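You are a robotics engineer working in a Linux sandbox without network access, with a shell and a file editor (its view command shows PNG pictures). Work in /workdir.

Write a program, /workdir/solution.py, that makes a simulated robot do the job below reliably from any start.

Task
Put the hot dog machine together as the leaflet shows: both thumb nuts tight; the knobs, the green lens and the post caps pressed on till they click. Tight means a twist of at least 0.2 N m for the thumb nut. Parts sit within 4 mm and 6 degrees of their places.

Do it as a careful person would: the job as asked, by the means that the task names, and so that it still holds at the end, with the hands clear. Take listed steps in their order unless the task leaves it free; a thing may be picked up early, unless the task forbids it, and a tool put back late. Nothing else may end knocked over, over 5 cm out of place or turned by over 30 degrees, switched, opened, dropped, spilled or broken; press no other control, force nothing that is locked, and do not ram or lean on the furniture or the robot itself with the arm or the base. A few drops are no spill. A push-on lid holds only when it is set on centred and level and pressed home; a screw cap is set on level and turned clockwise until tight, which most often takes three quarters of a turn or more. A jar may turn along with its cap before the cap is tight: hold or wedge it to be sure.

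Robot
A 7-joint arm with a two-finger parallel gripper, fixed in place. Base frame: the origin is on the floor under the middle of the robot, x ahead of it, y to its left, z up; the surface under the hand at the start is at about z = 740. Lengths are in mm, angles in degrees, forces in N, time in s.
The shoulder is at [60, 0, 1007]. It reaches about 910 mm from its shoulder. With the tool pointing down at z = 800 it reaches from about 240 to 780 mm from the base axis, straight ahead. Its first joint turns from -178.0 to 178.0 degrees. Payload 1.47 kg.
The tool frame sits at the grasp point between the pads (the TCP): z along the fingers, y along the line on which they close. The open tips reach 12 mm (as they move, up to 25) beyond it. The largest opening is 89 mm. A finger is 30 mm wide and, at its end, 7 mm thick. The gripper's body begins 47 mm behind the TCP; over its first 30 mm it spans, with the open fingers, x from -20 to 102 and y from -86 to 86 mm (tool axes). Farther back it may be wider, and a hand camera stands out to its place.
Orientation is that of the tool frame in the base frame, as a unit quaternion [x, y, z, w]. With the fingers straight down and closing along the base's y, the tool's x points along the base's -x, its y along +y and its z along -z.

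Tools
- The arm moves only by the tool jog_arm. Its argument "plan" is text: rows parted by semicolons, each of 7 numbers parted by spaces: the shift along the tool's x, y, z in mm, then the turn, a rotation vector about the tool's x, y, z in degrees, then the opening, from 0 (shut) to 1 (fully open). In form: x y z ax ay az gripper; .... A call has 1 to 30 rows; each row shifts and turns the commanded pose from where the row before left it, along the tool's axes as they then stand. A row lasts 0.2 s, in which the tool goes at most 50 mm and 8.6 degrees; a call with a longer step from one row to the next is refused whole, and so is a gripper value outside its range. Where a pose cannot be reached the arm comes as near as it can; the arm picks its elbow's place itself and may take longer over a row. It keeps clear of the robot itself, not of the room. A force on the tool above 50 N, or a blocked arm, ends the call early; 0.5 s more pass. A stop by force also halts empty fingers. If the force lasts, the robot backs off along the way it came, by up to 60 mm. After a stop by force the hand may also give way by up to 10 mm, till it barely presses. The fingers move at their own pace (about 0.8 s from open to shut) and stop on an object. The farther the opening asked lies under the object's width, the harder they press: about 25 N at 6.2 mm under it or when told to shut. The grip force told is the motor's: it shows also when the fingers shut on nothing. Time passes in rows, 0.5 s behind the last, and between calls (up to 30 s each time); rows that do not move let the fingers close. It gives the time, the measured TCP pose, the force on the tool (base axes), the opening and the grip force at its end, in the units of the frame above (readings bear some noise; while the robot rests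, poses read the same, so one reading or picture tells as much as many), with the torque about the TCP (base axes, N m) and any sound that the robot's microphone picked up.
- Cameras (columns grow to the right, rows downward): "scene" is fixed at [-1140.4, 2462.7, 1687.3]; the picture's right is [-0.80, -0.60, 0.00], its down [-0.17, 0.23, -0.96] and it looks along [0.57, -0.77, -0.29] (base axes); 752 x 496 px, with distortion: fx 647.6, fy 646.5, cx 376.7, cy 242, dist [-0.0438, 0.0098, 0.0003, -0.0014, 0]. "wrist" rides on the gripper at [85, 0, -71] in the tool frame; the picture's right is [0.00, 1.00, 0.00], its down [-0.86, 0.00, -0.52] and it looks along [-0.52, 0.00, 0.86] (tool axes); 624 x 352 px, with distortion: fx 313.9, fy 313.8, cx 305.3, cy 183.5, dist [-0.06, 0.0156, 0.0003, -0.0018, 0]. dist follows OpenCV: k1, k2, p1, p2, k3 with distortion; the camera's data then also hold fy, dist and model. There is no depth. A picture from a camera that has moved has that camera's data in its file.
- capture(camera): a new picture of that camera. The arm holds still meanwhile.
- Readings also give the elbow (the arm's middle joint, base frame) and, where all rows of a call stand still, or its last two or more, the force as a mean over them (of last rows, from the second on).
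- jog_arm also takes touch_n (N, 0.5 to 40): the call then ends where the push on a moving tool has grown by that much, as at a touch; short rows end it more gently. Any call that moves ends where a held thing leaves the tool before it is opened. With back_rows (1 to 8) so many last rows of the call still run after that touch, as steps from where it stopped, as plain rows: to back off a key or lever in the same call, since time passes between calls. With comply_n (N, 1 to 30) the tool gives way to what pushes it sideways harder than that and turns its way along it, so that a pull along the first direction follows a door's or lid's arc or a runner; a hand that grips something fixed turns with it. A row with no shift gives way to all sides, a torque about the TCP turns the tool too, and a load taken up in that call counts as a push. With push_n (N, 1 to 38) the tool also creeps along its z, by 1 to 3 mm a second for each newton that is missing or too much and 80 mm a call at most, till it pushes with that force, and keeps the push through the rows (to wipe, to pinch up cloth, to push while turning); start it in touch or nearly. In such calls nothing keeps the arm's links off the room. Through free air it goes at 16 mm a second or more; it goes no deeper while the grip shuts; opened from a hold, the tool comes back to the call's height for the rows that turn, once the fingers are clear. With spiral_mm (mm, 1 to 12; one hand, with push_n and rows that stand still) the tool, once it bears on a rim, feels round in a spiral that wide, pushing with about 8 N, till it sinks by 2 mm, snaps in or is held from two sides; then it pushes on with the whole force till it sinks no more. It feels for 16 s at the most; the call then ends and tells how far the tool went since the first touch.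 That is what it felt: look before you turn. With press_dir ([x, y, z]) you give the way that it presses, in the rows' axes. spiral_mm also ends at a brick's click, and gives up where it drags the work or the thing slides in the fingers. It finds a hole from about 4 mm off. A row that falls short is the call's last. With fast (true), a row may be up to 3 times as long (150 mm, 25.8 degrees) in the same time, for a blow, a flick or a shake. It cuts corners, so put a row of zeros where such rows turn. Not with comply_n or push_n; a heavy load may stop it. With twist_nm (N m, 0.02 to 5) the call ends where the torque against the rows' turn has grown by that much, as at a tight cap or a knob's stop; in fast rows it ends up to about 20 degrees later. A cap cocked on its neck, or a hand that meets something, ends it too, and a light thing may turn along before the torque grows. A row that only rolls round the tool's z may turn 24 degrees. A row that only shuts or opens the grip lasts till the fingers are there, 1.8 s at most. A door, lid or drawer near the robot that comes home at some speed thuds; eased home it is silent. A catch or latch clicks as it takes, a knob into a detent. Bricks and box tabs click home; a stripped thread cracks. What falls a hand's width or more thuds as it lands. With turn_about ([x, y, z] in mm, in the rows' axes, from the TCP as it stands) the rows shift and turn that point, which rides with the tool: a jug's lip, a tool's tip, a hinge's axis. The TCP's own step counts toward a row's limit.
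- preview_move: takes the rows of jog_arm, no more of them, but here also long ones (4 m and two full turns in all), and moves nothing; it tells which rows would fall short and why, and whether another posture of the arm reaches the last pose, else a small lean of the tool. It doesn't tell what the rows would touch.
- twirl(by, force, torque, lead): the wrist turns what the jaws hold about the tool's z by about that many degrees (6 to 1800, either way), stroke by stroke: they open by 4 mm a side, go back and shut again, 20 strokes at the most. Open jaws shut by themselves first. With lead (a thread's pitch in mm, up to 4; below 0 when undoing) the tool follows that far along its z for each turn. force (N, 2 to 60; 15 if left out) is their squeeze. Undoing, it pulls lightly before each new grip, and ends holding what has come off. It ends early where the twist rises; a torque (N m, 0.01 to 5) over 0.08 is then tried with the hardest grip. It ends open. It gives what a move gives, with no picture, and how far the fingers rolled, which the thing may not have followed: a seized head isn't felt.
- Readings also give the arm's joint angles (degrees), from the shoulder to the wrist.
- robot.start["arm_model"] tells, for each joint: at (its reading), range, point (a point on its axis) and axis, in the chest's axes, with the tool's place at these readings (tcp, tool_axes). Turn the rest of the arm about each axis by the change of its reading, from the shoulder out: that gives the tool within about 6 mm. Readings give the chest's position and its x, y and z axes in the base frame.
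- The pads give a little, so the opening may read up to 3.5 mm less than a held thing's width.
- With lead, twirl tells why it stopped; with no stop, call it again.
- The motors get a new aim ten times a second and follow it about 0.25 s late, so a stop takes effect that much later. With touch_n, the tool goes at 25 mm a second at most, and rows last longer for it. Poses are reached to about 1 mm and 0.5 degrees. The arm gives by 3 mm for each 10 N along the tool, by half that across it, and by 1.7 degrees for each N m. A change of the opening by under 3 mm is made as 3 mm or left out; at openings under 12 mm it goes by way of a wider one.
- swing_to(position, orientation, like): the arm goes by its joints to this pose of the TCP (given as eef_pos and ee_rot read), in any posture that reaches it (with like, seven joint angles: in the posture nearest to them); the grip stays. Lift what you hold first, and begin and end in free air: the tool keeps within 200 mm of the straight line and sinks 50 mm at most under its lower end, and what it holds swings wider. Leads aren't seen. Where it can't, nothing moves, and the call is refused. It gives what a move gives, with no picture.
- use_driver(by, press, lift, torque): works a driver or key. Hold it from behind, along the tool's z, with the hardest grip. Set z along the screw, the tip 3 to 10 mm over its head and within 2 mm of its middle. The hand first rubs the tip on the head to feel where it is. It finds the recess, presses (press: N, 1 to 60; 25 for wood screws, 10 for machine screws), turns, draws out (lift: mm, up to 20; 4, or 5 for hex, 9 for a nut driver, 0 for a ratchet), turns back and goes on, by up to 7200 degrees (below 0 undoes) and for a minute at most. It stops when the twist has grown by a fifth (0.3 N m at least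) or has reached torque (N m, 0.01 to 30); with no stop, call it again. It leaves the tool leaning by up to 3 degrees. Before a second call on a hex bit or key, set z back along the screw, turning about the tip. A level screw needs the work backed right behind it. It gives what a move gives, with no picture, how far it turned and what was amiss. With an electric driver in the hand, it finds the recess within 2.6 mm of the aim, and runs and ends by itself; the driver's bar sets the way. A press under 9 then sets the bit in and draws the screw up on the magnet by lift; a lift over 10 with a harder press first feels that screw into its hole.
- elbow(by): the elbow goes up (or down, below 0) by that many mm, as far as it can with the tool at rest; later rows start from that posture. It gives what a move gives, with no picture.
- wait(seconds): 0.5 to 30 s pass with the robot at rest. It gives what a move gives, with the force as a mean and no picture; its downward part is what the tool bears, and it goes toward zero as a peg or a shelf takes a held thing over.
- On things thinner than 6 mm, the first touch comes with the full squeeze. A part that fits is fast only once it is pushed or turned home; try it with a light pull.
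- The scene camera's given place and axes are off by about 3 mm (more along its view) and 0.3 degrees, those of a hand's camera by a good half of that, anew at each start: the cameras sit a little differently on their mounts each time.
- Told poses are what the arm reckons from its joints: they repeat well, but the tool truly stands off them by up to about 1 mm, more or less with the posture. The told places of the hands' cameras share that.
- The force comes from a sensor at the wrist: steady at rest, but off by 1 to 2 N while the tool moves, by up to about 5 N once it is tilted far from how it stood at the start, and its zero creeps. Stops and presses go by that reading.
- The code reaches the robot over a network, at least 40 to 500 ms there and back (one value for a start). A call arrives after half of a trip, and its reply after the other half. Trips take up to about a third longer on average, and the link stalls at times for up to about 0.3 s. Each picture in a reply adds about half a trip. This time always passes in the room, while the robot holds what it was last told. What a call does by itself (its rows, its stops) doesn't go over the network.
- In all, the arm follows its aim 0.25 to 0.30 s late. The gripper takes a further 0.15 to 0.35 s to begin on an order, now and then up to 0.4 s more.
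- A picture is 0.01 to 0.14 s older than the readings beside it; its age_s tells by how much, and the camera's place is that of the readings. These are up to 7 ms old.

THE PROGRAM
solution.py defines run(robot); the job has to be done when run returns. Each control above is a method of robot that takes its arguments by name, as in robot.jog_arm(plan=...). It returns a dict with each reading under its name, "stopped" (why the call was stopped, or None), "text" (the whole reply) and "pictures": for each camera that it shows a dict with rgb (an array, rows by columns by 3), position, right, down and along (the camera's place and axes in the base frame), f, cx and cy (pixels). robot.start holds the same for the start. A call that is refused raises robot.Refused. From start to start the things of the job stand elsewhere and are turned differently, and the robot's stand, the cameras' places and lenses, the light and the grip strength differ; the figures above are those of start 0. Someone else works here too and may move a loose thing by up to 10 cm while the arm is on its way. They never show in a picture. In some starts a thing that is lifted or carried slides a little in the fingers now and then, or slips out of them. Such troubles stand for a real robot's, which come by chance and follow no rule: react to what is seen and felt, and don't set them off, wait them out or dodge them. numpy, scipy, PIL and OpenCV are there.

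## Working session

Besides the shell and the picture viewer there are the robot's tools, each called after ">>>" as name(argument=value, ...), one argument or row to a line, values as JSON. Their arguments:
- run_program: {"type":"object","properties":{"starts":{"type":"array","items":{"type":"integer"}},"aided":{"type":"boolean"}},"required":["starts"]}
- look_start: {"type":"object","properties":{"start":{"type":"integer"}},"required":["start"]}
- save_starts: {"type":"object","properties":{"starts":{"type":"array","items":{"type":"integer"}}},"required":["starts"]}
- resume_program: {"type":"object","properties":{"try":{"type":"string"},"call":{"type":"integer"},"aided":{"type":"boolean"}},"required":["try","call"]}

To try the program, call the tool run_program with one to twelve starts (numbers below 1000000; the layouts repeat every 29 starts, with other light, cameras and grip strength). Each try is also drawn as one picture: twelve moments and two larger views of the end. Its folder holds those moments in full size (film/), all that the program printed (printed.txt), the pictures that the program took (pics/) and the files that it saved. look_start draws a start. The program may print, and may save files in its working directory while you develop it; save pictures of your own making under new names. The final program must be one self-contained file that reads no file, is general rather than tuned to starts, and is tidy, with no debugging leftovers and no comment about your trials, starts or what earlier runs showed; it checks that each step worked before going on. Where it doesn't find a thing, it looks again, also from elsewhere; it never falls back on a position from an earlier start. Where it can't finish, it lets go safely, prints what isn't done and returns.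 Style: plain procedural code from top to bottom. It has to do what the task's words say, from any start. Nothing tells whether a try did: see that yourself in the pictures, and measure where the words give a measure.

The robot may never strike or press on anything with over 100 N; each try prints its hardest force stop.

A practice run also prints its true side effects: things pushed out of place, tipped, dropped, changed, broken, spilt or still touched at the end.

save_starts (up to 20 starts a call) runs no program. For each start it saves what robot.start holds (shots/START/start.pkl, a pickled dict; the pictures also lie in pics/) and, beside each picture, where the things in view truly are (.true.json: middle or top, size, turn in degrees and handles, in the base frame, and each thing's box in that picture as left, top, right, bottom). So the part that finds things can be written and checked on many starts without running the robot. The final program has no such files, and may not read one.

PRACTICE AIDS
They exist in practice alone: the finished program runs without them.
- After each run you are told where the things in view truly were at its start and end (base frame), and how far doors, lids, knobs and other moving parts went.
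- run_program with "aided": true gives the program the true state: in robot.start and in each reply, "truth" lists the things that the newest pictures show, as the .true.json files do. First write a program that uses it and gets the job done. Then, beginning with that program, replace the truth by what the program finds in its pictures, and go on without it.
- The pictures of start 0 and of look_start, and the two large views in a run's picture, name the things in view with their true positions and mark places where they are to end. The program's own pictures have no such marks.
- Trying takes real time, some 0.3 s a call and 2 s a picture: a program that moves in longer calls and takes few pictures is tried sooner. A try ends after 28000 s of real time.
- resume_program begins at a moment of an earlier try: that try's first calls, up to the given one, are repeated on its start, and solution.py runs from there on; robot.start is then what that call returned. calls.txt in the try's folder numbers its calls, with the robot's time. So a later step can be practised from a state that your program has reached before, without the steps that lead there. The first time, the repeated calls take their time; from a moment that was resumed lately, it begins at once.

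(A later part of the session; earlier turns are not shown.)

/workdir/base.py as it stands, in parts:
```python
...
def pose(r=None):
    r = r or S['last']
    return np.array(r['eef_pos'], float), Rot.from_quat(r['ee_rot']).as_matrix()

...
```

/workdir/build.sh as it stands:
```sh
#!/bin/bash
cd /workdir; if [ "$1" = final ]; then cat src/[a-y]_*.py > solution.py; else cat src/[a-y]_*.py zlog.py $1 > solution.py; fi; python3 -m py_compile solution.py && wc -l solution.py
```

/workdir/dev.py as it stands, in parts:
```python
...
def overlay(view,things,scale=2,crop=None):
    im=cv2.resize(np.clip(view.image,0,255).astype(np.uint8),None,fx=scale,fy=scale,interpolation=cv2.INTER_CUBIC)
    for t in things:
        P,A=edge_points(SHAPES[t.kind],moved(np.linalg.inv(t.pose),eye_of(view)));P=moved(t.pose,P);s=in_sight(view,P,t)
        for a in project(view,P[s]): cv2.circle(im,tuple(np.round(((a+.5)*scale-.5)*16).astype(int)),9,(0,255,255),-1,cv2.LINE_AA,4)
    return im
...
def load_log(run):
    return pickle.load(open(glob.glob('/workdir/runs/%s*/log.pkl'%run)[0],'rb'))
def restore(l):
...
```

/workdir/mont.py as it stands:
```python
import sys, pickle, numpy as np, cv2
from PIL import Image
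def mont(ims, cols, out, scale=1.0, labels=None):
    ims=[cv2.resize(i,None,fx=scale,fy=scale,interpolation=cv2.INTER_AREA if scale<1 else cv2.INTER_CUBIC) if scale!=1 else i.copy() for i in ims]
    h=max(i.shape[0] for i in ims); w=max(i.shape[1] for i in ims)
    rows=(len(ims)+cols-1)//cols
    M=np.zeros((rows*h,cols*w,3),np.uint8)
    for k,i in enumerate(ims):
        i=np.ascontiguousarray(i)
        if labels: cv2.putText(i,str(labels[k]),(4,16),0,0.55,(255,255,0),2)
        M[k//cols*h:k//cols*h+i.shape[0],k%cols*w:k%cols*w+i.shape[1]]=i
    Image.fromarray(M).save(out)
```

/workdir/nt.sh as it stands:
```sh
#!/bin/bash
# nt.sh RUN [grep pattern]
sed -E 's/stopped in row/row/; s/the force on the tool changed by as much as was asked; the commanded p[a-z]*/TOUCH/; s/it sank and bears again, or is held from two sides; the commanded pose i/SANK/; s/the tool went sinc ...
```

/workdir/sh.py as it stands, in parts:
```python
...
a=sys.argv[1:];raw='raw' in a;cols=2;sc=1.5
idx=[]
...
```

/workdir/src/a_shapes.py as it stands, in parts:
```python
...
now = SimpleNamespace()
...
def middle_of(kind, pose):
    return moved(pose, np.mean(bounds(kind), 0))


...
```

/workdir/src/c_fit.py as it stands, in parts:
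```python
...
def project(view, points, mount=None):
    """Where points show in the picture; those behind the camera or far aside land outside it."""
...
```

```bash
cd /workdir && ./nt.sh 021_start1 . 220 | grep -n -i -E "twirl" | head -3; ./nt.sh 021_start1 . 220 | tail -75; cat res.py tmp/drops.py
```

```text
86:268 599 . twirl {'by': 720} {'fingers rolled': 720.0, 'strokes': 6} F [-0.6, -0.2, 0.2] M [0.03, -0.09, 0.01] open 38.8
87:271 654 . twirl {'by': 720} {'fingers rolled': 720.0, 'strokes': 6} F [-0.1, -0.1, 0.0] M [0.02, -0.02, 0.02] open 38.8
88:274 708 . twirl {'by': 720} {'fingers rolled': 720.0, 'strokes': 6} F [-0.3, 0.2, 0.3] M [-0.03, -0.04, 0.03] open 38.4
230 521 fit refit cover v39 [-0.4 -0.7 0. 0. 0. 0. ] q0.94
234 527 fit refit cover v40 [ 0.1 -0.2 0. 0. 0. -0. ] q1.00
236 531 held 42.0
239 542 fit follow_slide cover v41 [ 0.5 -0. -0.1 0. 0. 0. ] q0.83
241 549 feel_down True [-1.2 0.7 -0.4 0.2 -0. -0.2]
246 558 feel_down True excess -0.3
247 559 == nut at [ 556. -447. 740.] cost 12.3 open 41 roll -3 6 lean 0 0 fit_part
252 572 fit refit nut v42 [0.1 0.1 0. 0. 0. 0. ] q0.79
256 579 fit refit nut v43 [ 0.2 -0. 0. 0. 0. -0. ] q0.74
258 583 held 25.2
260 589 fit follow_slide nut v44 [ 0.7 -0. 0.7 0. -0.3 -0. ] q0.73
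262 592 feel_down True [ 0.3 -0.6 5.1 0. 0.1 -0.2]
268 599 . twirl {'by': 720} {'fingers rolled': 720.0, 'strokes': 6} F [-0.6, -0.2, 0.2] M [0.03, -0.09, 0.01] open 38.8
271 654 . twirl {'by': 720} {'fingers rolled': 720.0, 'strokes': 6} F [-0.1, -0.1, 0.0] M [0.02, -0.02, 0.02] open 38.8
274 708 . twirl {'by': 720} {'fingers rolled': 720.0, 'strokes': 6} F [-0.3, 0.2, 0.3] M [-0.03, -0.04, 0.03] open 38.4
277 761 . twirl {'by': 240} {'fingers rolled': 240.0, 'strokes': 6} F [-0.4, 0.2, 0.1] M [-0.03, -0.05, 0.02] open 38.4
290 816 twist False [-0.02, -0.08, 0.18] z 2.8
293 819 . twirl {'by': 240} {'fingers rolled': 240.0, 'strokes': 3} F [-0.2, 0.0, 0.1] M [0.0, -0.03, 0.02] open 38.8
306 855 twist False [-0.03, -0.05, 0.1] z 3.1
309 858 . twirl {'by': 240} the twist at the wrist rose to the torque asked for {'fingers rolled': 15.0, 'strokes': 2} F [-0.1, 0.1, 0.0] M [-0.03, -0.01, 0.02] open 39.6
322 886 twist False [-0.06, -0.06, 0.08] z 2.9
325 889 . twirl {'by': 240} {'fingers rolled': 240.0, 'strokes': 5} F [-0.2, 0.1, -0.4] M [-0.01, -0.03, 0.02] open 38.8
338 936 twist False [0.0, -0.08, 0.1] z 3.4
341 939 . twirl {'by': 240} the twist at the wrist rose to the torque asked for {'fingers rolled': 17.0, 'strokes': 2} F [-0.2, 0.4, -0.1] M [-0.06, -0.02, 0.02] open 39.6
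354 967 twist False [-0.11, -0.01, 0.03] z 3.0
357 970 . twirl {'by': 240} {'fingers rolled': 240.0, 'strokes': 5} F [0.1, 0.0, -0.3] M [-0.02, 0.02, 0.02] open 38.8
361 1017 twist True [0.01, 0.0, 0.24] z 3.4
366 1025 feel_down True excess -0.5
367 1026 == nut at [ 476. -598. 740.] cost 19.2 open 41 roll -122 1 lean 8 8 fit_part
371 1036 fit refit nut v45 [ 0.6 0.5 0. 0. 0. -0. ] q0.87
375 1043 fit refit nut v46 [-0.2 0.1 0. 0. 0. -0. ] q0.76
377 1047 held 26.0
380 1060 fit follow_slide nut v47 [ 0.1 0. 0.4 -0. -0.1 -0. ] q0.72
382 1064 feel_down True [ 0.2 0.2 5.6 -0.2 -0.1 -0.3]
388 1071 . twirl {'by': 720} {'fingers rolled': 720.0, 'strokes': 5} F [-0.5, 0.3, -0.3] M [-0.05, -0.07, 0.02] open 38.8
391 1128 . twirl {'by': 720} {'fingers rolled': 720.0, 'strokes': 6} F [-0.4, 0.1, -0.4] M [-0.03, -0.07, 0.03] open 38.8
394 1182 . twirl {'by': 720} {'fingers rolled': 720.0, 'strokes': 5} F [-0.2, -0.1, -0.3] M [0.01, -0.03, 0.02] open 38.8
396 1225 . REACH {} F [-0.1, 0.2, -0.2] M [-0.04, 0.01, 0.02] open 34.9
396 1226 !! MISHAP the arm was stopped on its way tool [365. 102. 875.] open 34.9
397 1226 . REACH {} F [-0.2, -0.1, -0.3] M [-0.01, -0.03, 0.03] open 34.9
398 1227 . REACH {} F [-0.1, -0.1, -0.4] M [0.0, -0.02, 0.02] open 34.9
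398 1228 !! MISHAP the arm was stopped on its way tool [365. 102. 876.] open 34.9
399 1228 . REACH {} F [-0.1, 0.1, -0.3] M [-0.03, -0.02, 0.02] open 34.9
400 1229 . REACH {} F [0.0, 0.0, -0.4] M [0.0, 0.0, 0.03] open 34.9
400 1230 !! MISHAP the arm was stopped on its way tool [365. 102. 876.] open 34.9
401 1230 . REACH {} F [0.0, 0.0, -0.6] M [-0.01, 0.0, 0.03] open 34.9
402 1231 . REACH {} F [0.1, -0.1, -0.5] M [0.0, 0.0, 0.03] open 34.9
402 1232 !! MISHAP the arm was stopped on its way tool [365. 102. 876.] open 34.9
403 1232 . REACH {} F [-0.2, 0.1, -0.3] M [-0.03, -0.04, 0.03] open 34.9
404 1233 . REACH {} F [-0.1, -0.1, -0.3] M [0.0, -0.02, 0.03] open 34.9
404 1234 !! MISHAP the arm was stopped on its way tool [365. 102. 876.] open 34.9
405 1234 . REACH {} F [-0.3, -0.1, -0.4] M [0.0, -0.04, 0.02] open 34.9
406 1235 . REACH {} F [0.0, -0.1, -0.5] M [0.01, 0.0, 0.02] open 34.9
406 1236 !! MISHAP the arm was stopped on its way tool [365. 102. 876.] open 34.9
407 1236 . REACH {} F [0.1, 0.1, -0.6] M [-0.02, 0.01, 0.03] open 34.9
408 1237 . REACH {} F [-0.1, -0.1, -0.5] M [0.01, -0.02, 0.02] open 34.9
408 1238 !! MISHAP the arm was stopped on its way tool [365. 102. 876.] open 34.9
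409 1238 . REACH {} F [-0.2, 0.0, -0.6] M [-0.01, -0.02, 0.03] open 34.9
410 1239 . REACH {} F [-0.1, 0.1, -0.5] M [-0.03, -0.03, 0.03] open 34.9
410 1240 !! MISHAP the arm was stopped on its way tool [365. 102. 876.] open 34.9
411 1240 . REACH {} F [-0.1, -0.3, -0.5] M [0.03, -0.02, 0.02] open 34.9
412 1241 . REACH {} F [0.0, 0.2, -0.6] M [-0.04, 0.0, 0.02] open 34.9
412 1242 !! MISHAP the arm was stopped on its way tool [365. 102. 876.] open 34.9
413 1242 . REACH {} F [-0.2, 0.1, -0.5] M [-0.03, -0.03, 0.02] open 34.9
414 1243 . REACH {} F [0.1, 0.0, -0.6] M [-0.01, 0.0, 0.02] open 34.9
414 1244 !! MISHAP the arm was stopped on its way tool [365. 102. 876.] open 34.9
415 1244 . REACH {} F [0.2, 0.1, -0.5] M [-0.03, 0.02, 0.02] open 34.9
416 1245 . REACH {} F [-0.2, 0.1, -0.4] M [-0.03, -0.04, 0.02] open 34.9
416 1246 !! MISHAP the arm was stopped on its way tool [365. 102. 876.] open 34.9
417 1246 . REACH {} F [0.1, 0.0, -0.5] M [-0.01, 0.01, 0.02] open 34.9
418 1247 . REACH {} F [0.1, -0.1, -0.4] M [-0.01, 0.01, 0.02] open 34.9
418 1248 !! MISHAP the arm was stopped on its way tool [365. 102. 876.] open 34.9
419 1248 . REACH {} F [-0.2, 0.0, -0.6] M [-0.01, -0.03, 0.02] open 34.9
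420 1249 . REACH {} F [0.0, 0.3, -0.5] M [-0.06, -0.01, 0.02] open 34.9
420 1250 !! MISHAP the arm was stopped on its way tool [365. 102. 876.] open 34.9
"""python3 res.py RUN CALL : builds solution.py that resumes with the state logged at that call"""
import sys,pickle,glob,os,numpy as np
run,call=sys.argv[1],int(sys.argv[2])
L=pickle.load(open(glob.glob('/workdir/runs/%s*/log.pkl'%run)[0],'rb'))
l=[x for x in L if x['call']==call][0]
T=lambda a:None if a is None else np.round(a,6).tolist()
patch=l.get('patch')
if patch is None:
    tr=[p for x in L for k,p,h,d in x['things'] if k=='tray' and not h and not d];patch=tr[-1] if tr else None
open('/workdir/tmp/res_extra.py','w').write('''
def survey():
    NCALL[0]=%d
    now.mount=np.array(%r);now.table_colour=np.array(%r);now.free_patch=np.array(%r);now.grip=%r
    now.things=[SimpleNamespace(**dict(vars(new_thing(k,np.array(p))),done=d)) for k,p,d in %r]
    now.machine=[t for t in now.things if t.kind=='machine'][0];p=now.machine.pose
    now.ahead=bearing(p[:3,3])+(yaw_of(p)-bearing(p[:3,3]))%%180-90
_do=do_step
def do_step(kind,place):
    if any(t.kind==kind and t.done and apart(t.pose,now.machine.pose@place)<12 for t in now.things): return True
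    return _do(kind,place)
'''%(call,T(l['mount']),T(l['colour']),T(patch),float(l.get('grip',l['opening'])),[(k,T(p),d) for k,p,h,d in l['things']]))
os.system('cd /workdir && ./build.sh "tmp/res_extra.py %s"'%' '.join(sys.argv[3:]))

# ---- dev harness: forced drops
import random
DROP=dict(left={},rng=random.Random(),every=1)
_move=move
def move(poses,stride=45.0):
    if now.held and stride==24 and _who(3)=='fit_part' and DROP['left'].get(now.held.kind,0)>0:
        DROP['left'][now.held.kind]-=1
        n=DROP['rng'].randint(1,max(1,len(poses)-2));_move(poses[:n],stride)
        note('@@ DROP',now.held.kind,'step %d/%d'%(n,len(poses)),(tool_pose()@now.grasp)[:3,3].round())
        w=now.width;now.grip=w+10;jog([np.zeros(6)]*3);follow([shift(z=20)@now.aim]);now.width=-50;set_grip(0)
        raise Mishap('forced drop')
    _move(poses,stride)
_survey=survey
def survey():
    _survey();DROP['rng'].seed(int(now.machine.pose[0,3]*1000));DROP['left']=dict(tray=1,strip=2,roller=2,cover=2,nut=2,lens=1,knob=2,post=1,cap=2)
```

```bash
cd /workdir && for s in 0 24 3; do echo "=== $s"; ./nt.sh 021_start$s'/' 'twirl|twist|MISHAP|nut|REFUSED' 200 2>/dev/null | head -5; grep -E 'twirl|twist|MISHAP|== |REFUSED|force' runs/021_start$s/notes.txt | cut -c1-200 | awk '!/stopped on its way/ || c++<3' | head -70; done
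```

```text
=== 0
 43  116    REFUSED swing_to it found no way there; nothing moved [ 20.7 -60.4 -33.  171.2 -35.3  54.6  17.9] [321. -33. 901.]
 46  122 == tray at [ 410. -187.  740.] cost 5.3 open 28 roll 31 71 lean 0 0 fit_part
 64  170 == strip at [349. 599. 740.] cost 12.2 open 28 roll -64 -34 lean 0 0 fit_part
 87  226 == strip at [413. 699. 740.] cost 24.5 open 31 roll -164 0 lean 15 15 do_step
121  345 == strip at [ 461. -184.  740.] cost 13.1 open 28 roll -89 3 lean 0 0 fit_part
139  380 == roller at [364. 379. 764.] cost 10.0 open 34 roll -53 67 lean 0 0 fit_part
158  423 == roller at [366. 425. 764.] cost 14.4 open 34 roll -56 72 lean 0 10 fit_part
176  467 == roller at [366. 469. 764.] cost 15.4 open 31 roll -58 73 lean 0 10 fit_part
194  511 == roller at [368. 511. 764.] cost 12.2 open 40 roll -60 75 lean 0 10 fit_part
213  556 == roller at [363. 335. 764.] cost 15.5 open 40 roll -53 76 lean 10 10 fit_part
231  598 == cover at [ 404. -330.  740.] cost 14.0 open 58 roll -133 -37 lean 0 0 fit_part
253  653 == cover at [ 380. -395.  740.] cost 12.4 open 58 roll 51 4 lean 0 0 fit_part
274  704 == nut at [ 557. -469.  740.] cost 12.3 open 41 roll -2 7 lean 0 0 fit_part
296  752    . twirl {'by': 720}   {'fingers rolled': 720.0, 'strokes': 6} F [-0.1, -0.4, -0.2] M [0.08, 0.0, 0.0] open 38.4
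299  806    . twirl {'by': 720}   {'fingers rolled': 720.0, 'strokes': 6} F [-0.1, -0.2, -0.3] M [0.05, 0.0, -0.01] open 38.4
302  861    . twirl {'by': 720}   {'fingers rolled': 720.0, 'strokes': 6} F [0.2, -0.1, 0.2] M [0.02, 0.05, 0.0] open 38.4
305  916    . twirl {'by': 240} the twist at the wrist rose to the torque asked for  {'fingers rolled': 10.0, 'strokes': 2} F [0.2, 0.0, 0.1] M [0.02, 0.05, 0.01] open 38.8
318  944   twist False [0.03, 0.04, 0.19] z 3.3
321  946    . twirl {'by': 240} the twist at the wrist rose to the torque asked for  {'fingers rolled': 16.0, 'strokes': 2} F [0.0, -0.2, 0.0] M [0.03, 0.01, 0.01] open 39.6
334  976   twist False [0.06, 0.05, 0.15] z 3.1
337  979    . twirl {'by': 240} the twist at the wrist rose to the torque asked for  {'fingers rolled': 197.0, 'strokes': 4} F [0.4, 0.0, 0.1] M [0.0, 0.07, -0.01] open 39.6
350 1022   twist False [0.0, 0.09, 0.08] z 3.3
353 1025    . twirl {'by': 240}   {'fingers rolled': 240.0, 'strokes': 3} F [0.3, 0.0, 0.0] M [0.01, 0.05, 0.01] open 39.2
366 1062   twist False [-0.02, 0.02, 0.05] z 3.6
369 1065    . twirl {'by': 240}   {'fingers rolled': 240.0, 'strokes': 3} F [0.1, 0.1, 0.2] M [-0.02, 0.01, 0.01] open 38.8
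382 1102   twist False [-0.02, 0.05, 0.02] z 2.6
385 1106    . twirl {'by': 240} the twist at the wrist rose to the torque asked for  {'fingers rolled': 20.0, 'strokes': 2} F [0.2, 0.1, 0.1] M [-0.01, 0.03, 0.0] open 38.8
398 1136   twist False [0.0, 0.08, 0.07] z 2.7
399 1139 !! MISHAP the nut did not get tight tool [408. 268. 876.] open 34.8
414 1184    REFUSED swing_to it found no way there; nothing moved [ 28.2 -28.2  10.1 156.5   9.6  29.7  -6.9] [367. 236. 936.]
418 1191 == nut at [409. 268. 847.] cost 16.2 open 41 roll -31 31 lean 1 0 do_step
428 1215 !! MISHAP the arm was stopped on its way tool [409. 253. 907.] open 0.0
442 1259    REFUSED swing_to it found no way there; nothing moved [ 28.3 -28.5  10.3 156.8   9.6  29.6  -6.9] [366. 236. 936.]
446 1266 == nut at [407. 269. 861.] cost 45.5 open 41 roll -1 13 lean 36 52 do_step
455 1314 !! MISHAP the arm was stopped on its way tool [411. 272. 893.] open 0.0
471 1360    REFUSED swing_to it found no way there; nothing moved [ 27.7 -28.4  10.8 156.7   9.9  29.6  -7. ] [366. 236. 935.]
475 1367 == nut at [407. 269. 861.] cost 44.6 open 41 roll 7 13 lean 36 52 do_step
485 1416 !! MISHAP the arm was stopped on its way tool [412. 274. 899.] open 0.0
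501 1461    REFUSED swing_to it found no way there; nothing moved [ 28.5 -28.5  10.  156.8   9.6  29.5  -7.1] [366. 237. 936.]
505 1468 == nut at [408. 269. 847.] cost 16.3 open 41 roll -20 -59 lean 1 0 do_step
529 1535    REFUSED swing_to it found no way there; nothing moved [ 28.4 -28.9  10.3 157.1   9.5  29.5  -6.9] [365. 236. 936.]
533 1543 == nut at [406. 269. 847.] cost 18.5 open 41 roll -29 -2 lean 1 0 do_step
549 1583    REFUSED swing_to it found no way there; nothing moved [ 25.3 -37.2   8.9 142.6   8.1  52.6  -6.8] [ 366.  225. 1052.]
557 1612    REFUSED swing_to it found no way there; nothing moved [ 28.3 -28.7  10.2 156.9   9.5  29.9  -6.7] [365. 236. 935.]
561 1620 == nut at [406. 269. 861.] cost 46.1 open 41 roll -20 101 lean 36 52 do_step
585 1711    REFUSED swing_to it found no way there; nothing moved [ 27.8 -28.7  11.1 156.8  10.   29.7  -7.2] [364. 237. 937.]
589 1718 == nut at [406. 269. 847.] cost 16.8 open 41 roll -3 1 lean 1 0 do_step
599 1742    . jog_arm {} stopped in row 4: the force on the tool passed its limit at 50 N (the readings are from af  {} F [1.5, -0.9, 0.3] M [0.1, 0.2, -0.01] open 0.0
605 1758    REFUSED swing_to it found no way there; nothing moved [ 27.3 -37.7   8.4 144.6   7.7  51.2  -6.1] [ 360.  229. 1052.]
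613 1787    REFUSED swing_to it found no way there; nothing moved [ 28.1 -29.   10.6 157.2   9.7  29.5  -7. ] [364. 236. 936.]
617 1795 == nut at [405. 268. 861.] cost 46.0 open 41 roll -12 93 lean 36 52 do_step
641 1886    REFUSED swing_to it found no way there; nothing moved [ 28.1 -28.9  10.7 156.8   9.9  30.1  -6.7] [363. 237. 937.]
645 1894 == nut at [405. 268. 848.] cost 15.5 open 41 roll -23 -25 lean 0 0 do_step
674 1970 == nut at [340. 213. 862.] cost 36.9 open 32 roll -16 51 lean 29 60 do_step
681 1993 !! MISHAP the fingers met something beside the nut tool [349. 215. 876.] open 32.4
695 2036    REFUSED swing_to it found no way there; nothing moved [ 18.8 -55.5  21.1 169.5  26.5  44.2 -18.6] [298. 182. 936.]
699 2043 == nut at [340. 213. 861.] cost 36.8 open 35 roll 64 14 lean 31 60 do_step
707 2070 !! MISHAP the fingers met something beside the nut tool [336. 221. 876.] open 35.6
=== 24
 44  103    REFUSED swing_to it found no way there; nothing moved [ 50.  -68.3 -35.  171.8 -45.4  66.7  54.5] [301.  52. 901.]
 48  108 == tray at [342. -87. 740.] cost 5.2 open 28 roll 13 55 lean 0 0 fit_part
 67  153 == strip at [461. 697. 740.] cost 33.2 open 28 roll -49 -63 lean 23 23 fit_part
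 88  196 == strip at [394. 765. 740.] cost 34.1 open 31 roll -158 -7 lean 30 30 do_step
110  264    REFUSED swing_to it found no way there; nothing moved [-20.3 -48.   -8.2 141.1  -6.3  86.8  94.5] [ 263. -133. 1052.]
116  279    REFUSED swing_to it found no way there; nothing moved [ -2.6 -72.4 -24.2 179.5 -32.   51.9  20.7] [299. -86. 906.]
119  284 == strip at [292. -83. 740.] cost 12.9 open 28 roll 71 -15 lean 0 0 fit_part
138  318 == roller at [348. 519. 764.] cost 9.8 open 34 roll -58 48 lean 0 0 fit_part
158  358 == roller at [346. 563. 764.] cost 15.1 open 31 roll -60 56 lean 0 10 fit_part
176  399 == roller at [344. 605. 764.] cost 12.1 open 40 roll -62 58 lean 0 10 fit_part
195  443 == roller at [350. 472. 764.] cost 17.2 open 34 roll -58 61 lean 10 10 fit_part
213  482 == roller at [353. 433. 764.] cost 13.5 open 40 roll -51 63 lean 0 10 fit_part
232  521 == cover at [ 331. -220.  740.] cost 13.4 open 58 roll 38 131 lean 0 0 fit_part
253  565 == cover at [ 286. -388.  740.] cost 13.2 open 58 roll 122 -14 lean 0 0 fit_part
258  580 !! MISHAP the cover is not where it was tool [ 280. -384.  869.] open 89.0
275  615 == cover at [ 278. -382.  740.] cost 14.7 open 58 roll -52 166 lean 0 0 fit_part
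294  654 == nut at [ 511. -127.  740.] cost 12.3 open 41 roll 1 -5 lean 0 0 fit_part
316  691    . twirl {'by': 720}   {'fingers rolled': 720.0, 'strokes': 6} F [0.2, -0.6, -0.2] M [0.06, 0.04, 0.01] open 38.7
319  745    . twirl {'by': 720}   {'fingers rolled': 720.0, 'strokes': 6} F [0.1, -0.4, -0.1] M [0.03, 0.02, 0.02] open 38.7
322  798    . twirl {'by': 720}   {'fingers rolled': 720.0, 'strokes': 6} F [-0.1, -0.2, 0.2] M [0.01, -0.01, 0.01] open 38.4
325  852    . twirl {'by': 240} the twist at the wrist rose to the torque asked for  {'fingers rolled': 20.0, 'strokes': 2} F [0.0, -0.3, 0.1] M [0.02, 0.0, 0.0] open 38.4
330  872   twist True [0.07, 0.03, 0.26] z 2.9
336  881 == nut at [ 400. -351.  740.] cost 12.5 open 41 roll 1 2 lean 0 0 fit_part
360  922    . twirl {'by': 720}   {'fingers rolled': 720.0, 'strokes': 6} F [0.3, -0.7, -0.2] M [0.09, 0.06, 0.02] open 38.7
363  975    . twirl {'by': 720}   {'fingers rolled': 720.0, 'strokes': 5} F [0.3, -0.7, 0.1] M [0.09, 0.07, 0.02] open 38.4
365 1032 !! MISHAP the arm was stopped on its way tool [386.  42. 879.] open 34.6
367 1036 !! MISHAP the arm was stopped on its way tool [ 376.   79. 1052.] open 34.6
369 1038 !! MISHAP the arm was stopped on its way tool [ 375.   80. 1076.] open 34.6
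=== 3
 50  111 == tray at [ 409. -281.  740.] cost 5.5 open 28 roll 37 -90 lean 0 0 fit_part
 69  156 == strip at [352. 568. 740.] cost 12.0 open 28 roll -39 -19 lean 0 0 fit_part
 95  202 !! MISHAP the strip does not sit right tool [454. 136. 881.] open 0.0
126  295    REFUSED swing_to it found no way there; nothing moved [  5.2 -45.1  13.4 155.4  14.4  47.5 -11.3] [383. 119. 999.]
130  301 == strip at [434. 137. 820.] cost 13.4 open 28 roll -20 -25 lean 4 0 do_step
160  400 == strip at [ 460. -281.  740.] cost 12.8 open 28 roll -25 -19 lean 0 0 fit_part
181  436 == strip at [353. 496. 740.] cost 12.1 open 28 roll -60 19 lean 0 0 fit_part
204  481 == roller at [404. 241. 764.] cost 10.1 open 34 roll -34 -90 lean 0 0 fit_part
223  518 == roller at [404. 285. 764.] cost 13.8 open 34 roll -39 -90 lean 0 10 fit_part
242  554 == roller at [403. 331. 764.] cost 14.5 open 34 roll -43 -90 lean 0 10 fit_part
261  592 == roller at [403. 375. 764.] cost 15.4 open 31 roll -47 -90 lean 0 10 fit_part
280  630 == roller at [402. 417. 764.] cost 12.3 open 40 roll -50 -90 lean 0 10 fit_part
300  670 == cover at [ 374. -492.  740.] cost 13.2 open 58 roll -125 -21 lean 0 0 fit_part
305  681 !! MISHAP the cover is not where it was tool [ 374. -485.  869.] open 88.8
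323  721 == cover at [ 373. -493.  740.] cost 14.5 open 58 roll -125 -21 lean 0 0 fit_part
344  775 == cover at [ 375. -414.  740.] cost 12.5 open 58 roll 49 21 lean 0 0 fit_part
353  791    . jog_arm {} stopped in row 2: the force on the tool passed its limit at 50 N (the readings are from af  {} F [0.0, 0.8, 0.1] M [-0.07, 0.03, 0.0] open 0.0
354  794 !! MISHAP the fingers missed the cover tool [ 382. -413.  787.] open 58.0
372  832 == cover at [ 376. -403.  740.] cost 14.0 open 58 roll 52 21 lean 0 0 fit_part
381  848 !! MISHAP the arm was stopped on its way tool [ 377. -396.  800.] open 8.4
400  886 == cover at [ 376. -400.  740.] cost 14.1 open 58 roll 52 21 lean 0 0 fit_part
409  902 !! MISHAP the arm was stopped on its way tool [ 403. -339.  821.] open 18.9
430  944 == cover at [ 386. -383.  740.] cost 13.6 open 58 roll 51 21 lean 0 0 fit_part
448  978 == nut at [ 433. -582.  740.] cost 12.3 open 41 roll -3 -7 lean 0 0 fit_part
458 1000 !! MISHAP the arm was stopped on its way tool [ 379. -244.  876.] open 0.0
474 1038    REFUSED swing_to it found no way there; nothing moved [-44.  -32.1 -23.5 178.9 -39.9  12.   24.9] [ 234. -237.  829.]
477 1043 == nut at [ 247. -255.  740.] cost 12.6 open 41 roll -7 -37 lean 0 0 fit_part
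498 1080    . twirl {'by': 720}   {'fingers rolled': 720.0, 'strokes': 5} F [-0.2, 0.8, -0.4] M [-0.1, 0.02, 0.01] open 23.9
```

```bash
cd /workdir && ls runs/021_start1 && sed -n '262,275p;280,312p;386,398p' runs/021_start1/calls.txt | cut -c1-260
```

```text
calls.txt
film
film.png
log.pkl
notes.txt
pics
printed.txt
solution.py
262 592.4 s jog_arm
263 594.0 s jog_arm
264 595.4 s jog_arm
265 596.7 s jog_arm
266 597.9 s jog_arm
267 599.3 s jog_arm
268 650.9 s twirl
269 652.6 s jog_arm
270 653.6 s jog_arm
271 705.0 s twirl
272 706.7 s jog_arm
273 707.7 s jog_arm
274 758.7 s twirl
275 759.9 s jog_arm
280 806.3 s jog_arm
281 807.3 s jog_arm
282 808.3 s jog_arm
283 809.2 s jog_arm
284 810.2 s jog_arm
285 811.2 s jog_arm
286 812.2 s jog_arm
287 813.2 s jog_arm
288 814.2 s jog_arm
289 815.2 s jog_arm
290 816.1 s jog_arm
291 817.7 s jog_arm
292 818.9 s jog_arm
293 839.9 s twirl
294 841.4 s jog_arm
295 843.8 s jog_arm
296 845.4 s jog_arm
297 846.4 s jog_arm
298 847.4 s jog_arm
299 848.3 s jog_arm
300 849.3 s jog_arm
301 850.3 s jog_arm
302 851.3 s jog_arm
303 852.3 s jog_arm
304 853.3 s jog_arm
305 854.2 s jog_arm
306 855.2 s jog_arm
307 856.8 s jog_arm
308 857.9 s jog_arm
309 871.6 s twirl
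310 873.2 s jog_arm
311 874.5 s jog_arm
312 876.3 s jog_arm
386 1070.0 s jog_arm
387 1071.4 s jog_arm
388 1125.8 s twirl
389 1126.9 s jog_arm
390 1127.9 s jog_arm
391 1179.5 s twirl
392 1180.7 s jog_arm
393 1181.7 s jog_arm
394 1223.4 s twirl
395 1224.6 s jog_arm
396 1226.0 s jog_arm
397 1227.0 s jog_arm
398 1228.0 s jog_arm
```

```bash
cd /workdir && ./nt.sh 021_start3 . 200 | awk '($1>=69 && $1<=132) || ($1>=300 && $1<=505)' | grep -v 'fit look\|fit survey' | head -120
```

```text
 69 156 == strip at [352. 568. 740.] cost 12.0 open 28 roll -39 -19 lean 0 0 fit_part
 74 170 fit refit strip v20 [ 1. -0.5 0. 0. 0. -0.2] q0.83
 78 176 fit refit strip v21 [-0.1 -0.5 0. 0. 0. 0. ] q0.71
 80 178 held 12.0
 83 187 fit follow_slide strip v22 [ 0.9 -0. -1.9 0. -2.5 0. ] q0.43
 83 187 slide [-1.1 0. -6.9 -0. 0.2 -0. ]
 85 191 feel_down True [ 0.2 0.4 2.4 0. 0.6 -0. ]
 90 197 feel_down True excess 6.6
 93 200 feel_down True excess 6.5
 94 200 . {'push_n': 12} F [-3.9, -0.8, 11.7] M [-0.07, 0.04, 0.02] open 0.0
 94 202 push_down None excess 6.5
 95 202 !! MISHAP the strip does not sit right tool [454. 136. 881.] open 0.0
114 259 examine strip [625. 255. 880.] v26 False q0.07
122 280 examine strip [609. 203. 869.] v29 False q0.00
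126 295 REFUSED swing_to it found no way there; nothing moved [ 5.2 -45.1 13.4 155.4 14.4 47.5 -11.3] [383. 119. 999.]
130 301 examine strip [432. 137. 847.] v32 True [433. 137. 834.] yaw 1 tilt 4 False q0.61
130 301 truth [([432.0, 137.0, 834.0], 91.0, 3)]
130 301 == strip at [434. 137. 820.] cost 13.4 open 28 roll -20 -25 lean 4 0 do_step
132 319 fit refit strip v35 [ 0.1 0.1 -0. 0. -0. 0. ] q0.95
300 670 == cover at [ 374. -492. 740.] cost 13.2 open 58 roll -125 -21 lean 0 0 fit_part
305 681 fit refit cover v61 [-1. -1.9 0. 0. 0. -0.2] q0.70
305 681 !! MISHAP the cover is not where it was tool [ 374. -485. 869.] open 88.8
323 721 examine cover [ 373. -487. 752.] v65 True [ 373. -486. 752.] yaw -2 tilt 0 True q0.91
323 721 truth [([373.0, -486.0, 751.0], -92.0, 0)]
323 721 == cover at [ 373. -493. 740.] cost 14.5 open 58 roll -125 -21 lean 0 0 fit_part
325 724 fit refit cover v68 [-0.6 0.2 0. 0. 0. -0. ] q0.82
329 730 fit refit cover v69 [-0.2 0.3 0. 0. 0. -0.1] q0.77
331 733 held 42.0
334 744 fit follow_slide cover v70 [ 1.8 0. -1.6 -0. -0.5 -0. ] q0.67
334 744 slide [ 1.8 0. -1.6 0. -0.5 0. ]
336 746 feel_down True [ 0.6 0.4 33.5 0.1 -0.1 -0. ]
337 746 . {'push_n': 10, 'spiral_mm': 3} {'went': [-1.1, 0.8, -0.2]} F [1.9, 0.8, 6.3] M [-0.03, 0.25, -0.11] open 42.0
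337 766 push_down None [ 2. -0.6 -1.7 0.7 -0.3 0.5]
338 766 fit follow_slide cover v71 [ 0.6 -0. 0.2 -0. -0.5 -0. ] q0.68
343 774 feel_down True excess -0.4
344 775 == cover at [ 375. -414. 740.] cost 12.5 open 58 roll 49 21 lean 0 0 fit_part
348 785 fit refit cover v72 [ 0. -2.1 0. 0. 0. -0.1] q0.99
352 791 fit refit cover v73 [-0.2 -0.1 0. 0. 0. 0. ] q1.00
353 791 . row 2: the force on the tool passed its limit at 50 N (the readings are from af {} F [0.0, 0.8, 0.1] M [-0.07, 0.03, 0.0] open 0.0
354 794 !! MISHAP the fingers missed the cover tool [ 382. -413. 787.] open 58.0
372 832 examine cover [ 376. -396. 752.] v77 True [ 376. -396. 752.] yaw 1 tilt 0 True q0.88
372 832 truth [([375.0, -395.0, 751.0], -90.0, 0)]
372 832 == cover at [ 376. -403. 740.] cost 14.0 open 58 roll 52 21 lean 0 0 fit_part
374 839 fit refit cover v80 [ 0.1 -0.1 0. 0. 0. -0.1] q1.00
378 844 fit refit cover v81 [ 0.2 -0.1 0. 0. 0. 0. ] q1.00
380 847 held 40.7
381 847 . row 1: the held thing left the tool; the commanded pose is now the measured one {} F [0.6, 0.7, -0.3] M [-0.09, 0.1, -0.01] open 8.4
381 848 !! MISHAP the arm was stopped on its way tool [ 377. -396. 800.] open 8.4
400 886 examine cover [ 376. -393. 752.] v85 True [ 376. -393. 752.] yaw 1 tilt 0 True q0.91
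400 886 truth [([375.0, -393.0, 751.0], -89.0, 0)]
400 886 == cover at [ 376. -400. 740.] cost 14.1 open 58 roll 52 21 lean 0 0 fit_part
402 893 fit refit cover v88 [ 0.6 -0.2 0. 0. 0. -0.1] q1.00
406 898 fit refit cover v89 [-0.4 0.2 0. 0. 0. 0.1] q0.99
408 901 held 42.0
409 901 . row 5: the held thing left the tool; the commanded pose is now the measured one {} F [-0.1, 0.7, -0.6] M [-0.08, 0.03, 0.0] open 18.9
409 902 !! MISHAP the arm was stopped on its way tool [ 403. -339. 821.] open 18.9
430 944 examine cover [ 386. -376. 752.] v93 True [ 386. -376. 752.] yaw 2 tilt 0 True q0.94
430 944 truth [([385.0, -376.0, 751.0], -88.0, 0)]
430 944 == cover at [ 386. -383. 740.] cost 13.6 open 58 roll 51 21 lean 0 0 fit_part
432 950 fit refit cover v96 [ 0.1 -0.3 0. 0. 0. -0.1] q1.00
436 956 fit refit cover v97 [-0.4 0.4 0. 0. 0. 0. ] q0.98
438 959 held 42.0
440 963 fit follow_slide cover v98 [ 0.3 -0. 0.2 -0. -0.4 0. ] q0.68
442 970 feel_down True [ 0.7 -0.2 -0. 0.1 -0. -0. ]
447 977 feel_down True excess -0.3
448 978 == nut at [ 433. -582. 740.] cost 12.3 open 41 roll -3 -7 lean 0 0 fit_part
451 987 fit refit nut v99 [-0.9 -1.9 0. 0. 0. -0. ] q0.76
455 992 fit refit nut v100 [-0.4 -0. 0. 0. 0. -0. ] q0.72
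457 994 held 26.0
458 994 . row 26: the held thing left the tool; the commanded pose is now the measured on {} F [0.1, 0.5, -0.4] M [-0.04, 0.05, 0.0] open 0.0
458 1000 !! MISHAP the arm was stopped on its way tool [ 379. -244. 876.] open 0.0
474 1038 REFUSED swing_to it found no way there; nothing moved [-44. -32.1 -23.5 178.9 -39.9 12. 24.9] [ 234. -237. 829.]
477 1043 examine nut [ 247. -255. 747.] v104 True [ 247. -255. 747.] yaw -1 tilt 0 True q0.69
477 1043 truth [([246.0, -255.0, 747.0], -104.0, 180)]
477 1043 == nut at [ 247. -255. 740.] cost 12.6 open 41 roll -7 -37 lean 0 0 fit_part
481 1053 fit refit nut v107 [ 1. -1.6 0. 0. 0. 0. ] q0.55
485 1058 fit refit nut v108 [ 0.9 -1.5 0. 0. 0. 0. ] q0.38
487 1060 held 25.2
490 1068 fit follow_slide nut v109 [-1.6 0. -2.3 0. -1.3 -0. ] q0.62
490 1068 slide [-1.6 0. -2.3 -0. -1.3 -0. ]
492 1072 feel_down True [ 0.8 -0. -2.6 -0. -0. -0.2]
498 1080 . twirl {'by': 720} {'fingers rolled': 720.0, 'strokes': 5} F [-0.2, 0.8, -0.4] M [-0.1, 0.02, 0.01] open 23.9
500 1123 . REACH {} F [-0.2, 0.8, -0.4] M [-0.09, 0.01, 0.01] open 35.3
500 1126 !! MISHAP the arm was stopped on its way tool [430. 152. 882.] open 35.3
502 1127 . REACH {} F [0.0, 0.5, -0.3] M [-0.05, 0.04, 0.01] open 35.3
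502 1129 !! MISHAP the arm was stopped on its way tool [ 423. 166. 1032.] open 35.3
504 1130 . REACH {} F [0.1, 0.9, -0.3] M [-0.1, 0.07, 0.0] open 35.3
504 1131 !! MISHAP the arm was stopped on its way tool [ 422. 166. 1057.] open 35.3
```

```bash
cd /workdir && cat sh.py dev.py tr.py; cat runs/021_start3/printed.txt | tail -20
```

```text
from dev import *
a=sys.argv[1:];raw='raw' in a;cols=2;sc=1.5
idx=[]
for x in a[1:]:
    if x=='raw':continue
    if x.startswith('c='): cols=int(x[2:])
    elif x.startswith('s='): sc=float(x[2:])
    elif x.isdigit(): idx.append(int(x))
    else: idx.append(x)
show(a[0],idx,cols,sc,raw=raw)
"""offline helpers: loads the sources into this namespace"""
import glob,pickle,json,os,sys,time
for _f in sorted(glob.glob('/workdir/src/[a-y]_*.py')): exec(compile(open(_f).read(),_f,'exec'))
from mont import mont
np.set_printoptions(precision=2,suppress=True,linewidth=200)
def reset():
    now.mount=np.eye(4);now.things=[];now.held=None
def tpose(st):
    p=shift(*st['eef_pos']);p[:3,:3]=Rotation.from_quat(st['ee_rot']).as_matrix();return p
KIND={'hot dog machine':'machine','grease tray':'tray','steel roller':'roller','bearing strip':'strip','bearing cover':'cover','guard post':'post','guard pane':'pane','thumb nut':'nut','heat knob':'knob','lamp lens':'lens','post cap':'cap','guard rest':'holder'}
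def from_truth(t):
    k=KIND.get(t['name'])
    if not k: return None
    x,y,z=t['centre'];a=t['yaw']
    p={'machine':frame(x,y,740,a)@shift(y=32.5),'strip':frame(x,y,740,a+90),'roller':frame(x,y,z,a),'cover':frame(x,y,740,a+90)@shift(y=-7),'post':frame(x,y,748,a),'pane':frame(x,y,748,a)}.get(k,frame(x,y,740,a))
    return SimpleNamespace(kind=k,pose=p,done=False,raw=t)
def survey_logs():
    for f in sorted(glob.glob('/workdir/runs/009_start*/log.pkl')+glob.glob('/workdir/runs/010_start*/log.pkl')):
        L=pickle.load(open(f,'rb'))['log'];th=[]
        for l in L:
            for t in l['truth'] or []:
                o=from_truth(t)
                if o and not any(p.kind==o.kind and apart(p.pose,o.pose)<8 for p in th): th.append(o)
        vs=[]
        for l in L:
            v=make_view(l['pic'],l['state']['eef_pos'],l['state']['opening']);v.tag=l['tag'];v.q=l['state']['joint angles'];v.rgb=l['pic']['rgb'];vs.append(v)
        yield f.split('/')[-2],vs,th
def overlay(view,things,scale=2,crop=None):
    im=cv2.resize(np.clip(view.image,0,255).astype(np.uint8),None,fx=scale,fy=scale,interpolation=cv2.INTER_CUBIC)
    for t in things:
        P,A=edge_points(SHAPES[t.kind],moved(np.linalg.inv(t.pose),eye_of(view)));P=moved(t.pose,P);s=in_sight(view,P,t)
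        for a in project(view,P[s]): cv2.circle(im,tuple(np.round(((a+.5)*scale-.5)*16).astype(int)),9,(0,255,255),-1,cv2.LINE_AA,4)
    return im
reset()
def load_log(run):
    return pickle.load(open(glob.glob('/workdir/runs/%s*/log.pkl'%run)[0],'rb'))
def restore(l):
    pic=dict(l['pic']);pic['rgb']=cv2.imdecode(pic['rgb'],1)[...,::-1]
    now.mount=l['mount'];v=make_view(pic,l['tool'][:3,3],l['opening']);now.held=None;now.things=[];now.table_colour=l['colour'];v.tag=l['tag'];v.truth=l['truth']
    for k,p,h,d in l['things']:
        t=SimpleNamespace(kind=k,pose=p,done=d,square=True,examined=False);now.things.append(t)
        if k=='machine': now.machine=t
        if h: now.held=t;now.grasp=np.linalg.inv(v.tool)@p
    if hasattr(now,'machine'):
        p=now.machine.pose;now.ahead=bearing(p[:3,3])+(yaw_of(p)-bearing(p[:3,3]))%180-90
        if len(now.things)>1: now.outline=cv2.convexHull(np.vstack([moved(t.pose,skin_of(t.kind))[:,:2] for t in now.things[1:]]).astype(np.float32))
    return v
def show(run,idx,cols=2,scale=1.5,out='/workdir/tmp/a.png',raw=False):
    L=load_log(run);ims=[];lab=[]
    for i,l in enumerate(L):
        if (i in idx) or any(isinstance(k,str) and k in l['tag'] for k in idx):
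            v=restore(l);ims.append(overlay(v,[] if raw else [t for t in now.things if t.kind!='stand'],scale));lab.append('%d %s'%(i,l['tag']))
    mont(ims,cols,out,1,lab)
def layout_truth(s):
    th=[]
    for f in glob.glob('/workdir/shots/%d/pics/*.true.json'%(s%29)):
        d=json.load(open(f));d=d['things'] if isinstance(d,dict) and 'things' in d else d
        for t in d:
            o=from_truth(t)
            if o and not any(p.kind==o.kind and apart(p.pose,o.pose)<8 for p in th): th.append(o)
    return th
def full_truth(name,th):
    return th+[o for o in layout_truth(int(name.split('start')[1])) if not any(p.kind==o.kind and apart(p.pose,o.pose)<8 for p in th)]
from dev import *
L=load_log(sys.argv[1]);names=sys.argv[2].split(',');last={}
for i,l in enumerate(L):
    for t in l['truth'] or []:
        if any(n in t['name'] for n in names):
            key=(t['name'],tuple(t['centre']),t['yaw'],tuple(t.get('size',[])))
            if not any(k[0]==key[0] and np.abs(np.subtract(k[1],key[1])).max()<1.5 and abs(k[2]-key[2])<1.5 for k in last):
                last[key]=1;print(i,l['call'],l['tag'][:30],{k:v for k,v in t.items() if k not in('box',)})
Trying again: the strip does not sit right
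Trying again: the cover is not where it was
Trying again: the fingers missed the cover
Trying again: the arm was stopped on its way
Trying again: the arm was stopped on its way
Trying again: the arm was stopped on its way
Trying again: the arm was stopped on its way
Trying again: the arm was stopped on its way
Trying again: the arm was stopped on its way
Trying again: the arm was stopped on its way
Trying again: the arm was stopped on its way
Trying again: the arm was stopped on its way
Trying again: the arm was stopped on its way
Trying again: the arm was stopped on its way
Trying again: the arm was stopped on its way
Trying again: the arm was stopped on its way
Trying again: the arm was stopped on its way
Not done: nut
done 10 calls 522 pics 110 cpu 178
```

```bash
cd /workdir && python3 sh.py 021_start3 73 74 81 89 raw s=1.2 && cp tmp/a.png tmp/b.png && cat > crop.py <<'E'
"""crop.py RUN kind idx... : enlarged crops round the last-known thing of a kind (or x,y,z)"""
from dev import *
L=load_log(sys.argv[1]);ims=[];lab=[];half=int(os.environ.get('H',32));sc=int(os.environ.get('S',6))
for i in map(int,sys.argv[3:]):
    v=restore(L[i])
    if ',' in sys.argv[2]: p=np.array(eval(sys.argv[2]),float);T=[]
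    else:
        T=[t for t in now.things if t.kind==sys.argv[2] and not t.done]
        t=now.held if now.held in T else min(T,key=lambda t:np.linalg.norm(project(v,t.pose[None,:3,3])[0]-v.centre));p=middle_of(t.kind,t.pose);T=[t]
    c=project(v,p[None])[0].round().astype(int)
    for tt in ([],T) if os.environ.get('O') else ([],):
        im=np.pad(overlay(v,tt,sc),((half*sc,)*2,(half*sc,)*2,(0,0)));ims.append(im[c[1]*sc:(c[1]+2*half)*sc,c[0]*sc:(c[0]+2*half)*sc]);lab.append('%d %s'%(i,v.tag[:20]))
mont(ims,int(os.environ.get('C',4)),'/workdir/tmp/a.png',1,lab)
E
H=36 S=5 python3 crop.py 021_start3 nut 99 100 107 108 109 && cp tmp/a.png tmp/c.png && H=36 S=5 python3 crop.py 021_start3 247,-255,747 104 105 106
```

```text
Traceback (most recent call last):
  File "/workdir/crop.py", line 9, in <module>
    t=now.held if now.held in T else min(T,key=lambda t:np.linalg.norm(project(v,t.pose[None,:3,3])[0]-v.centre));p=middle_of(t.kind,t.pose);T=[t]
                  ^^^^^^^^^^^^^
ValueError: The truth value of an array with more than one element is ambiguous. Use a.any() or a.all()
```

View /workdir/tmp/b.png

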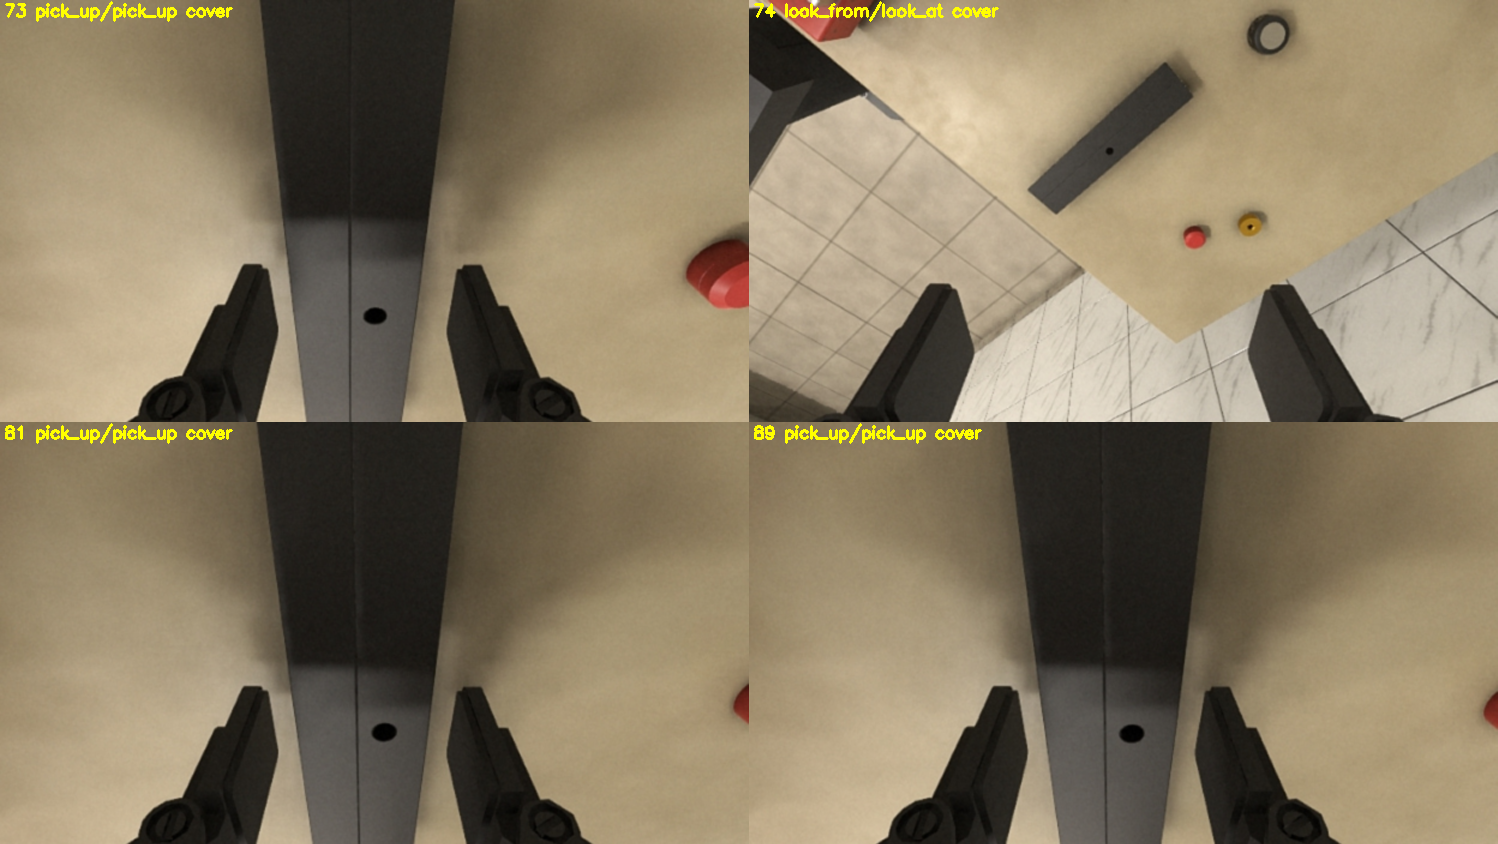

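View /workdir/tmp/c.png

```text
The path /workdir/tmp/c.png does not exist. Please provide a valid path.
```

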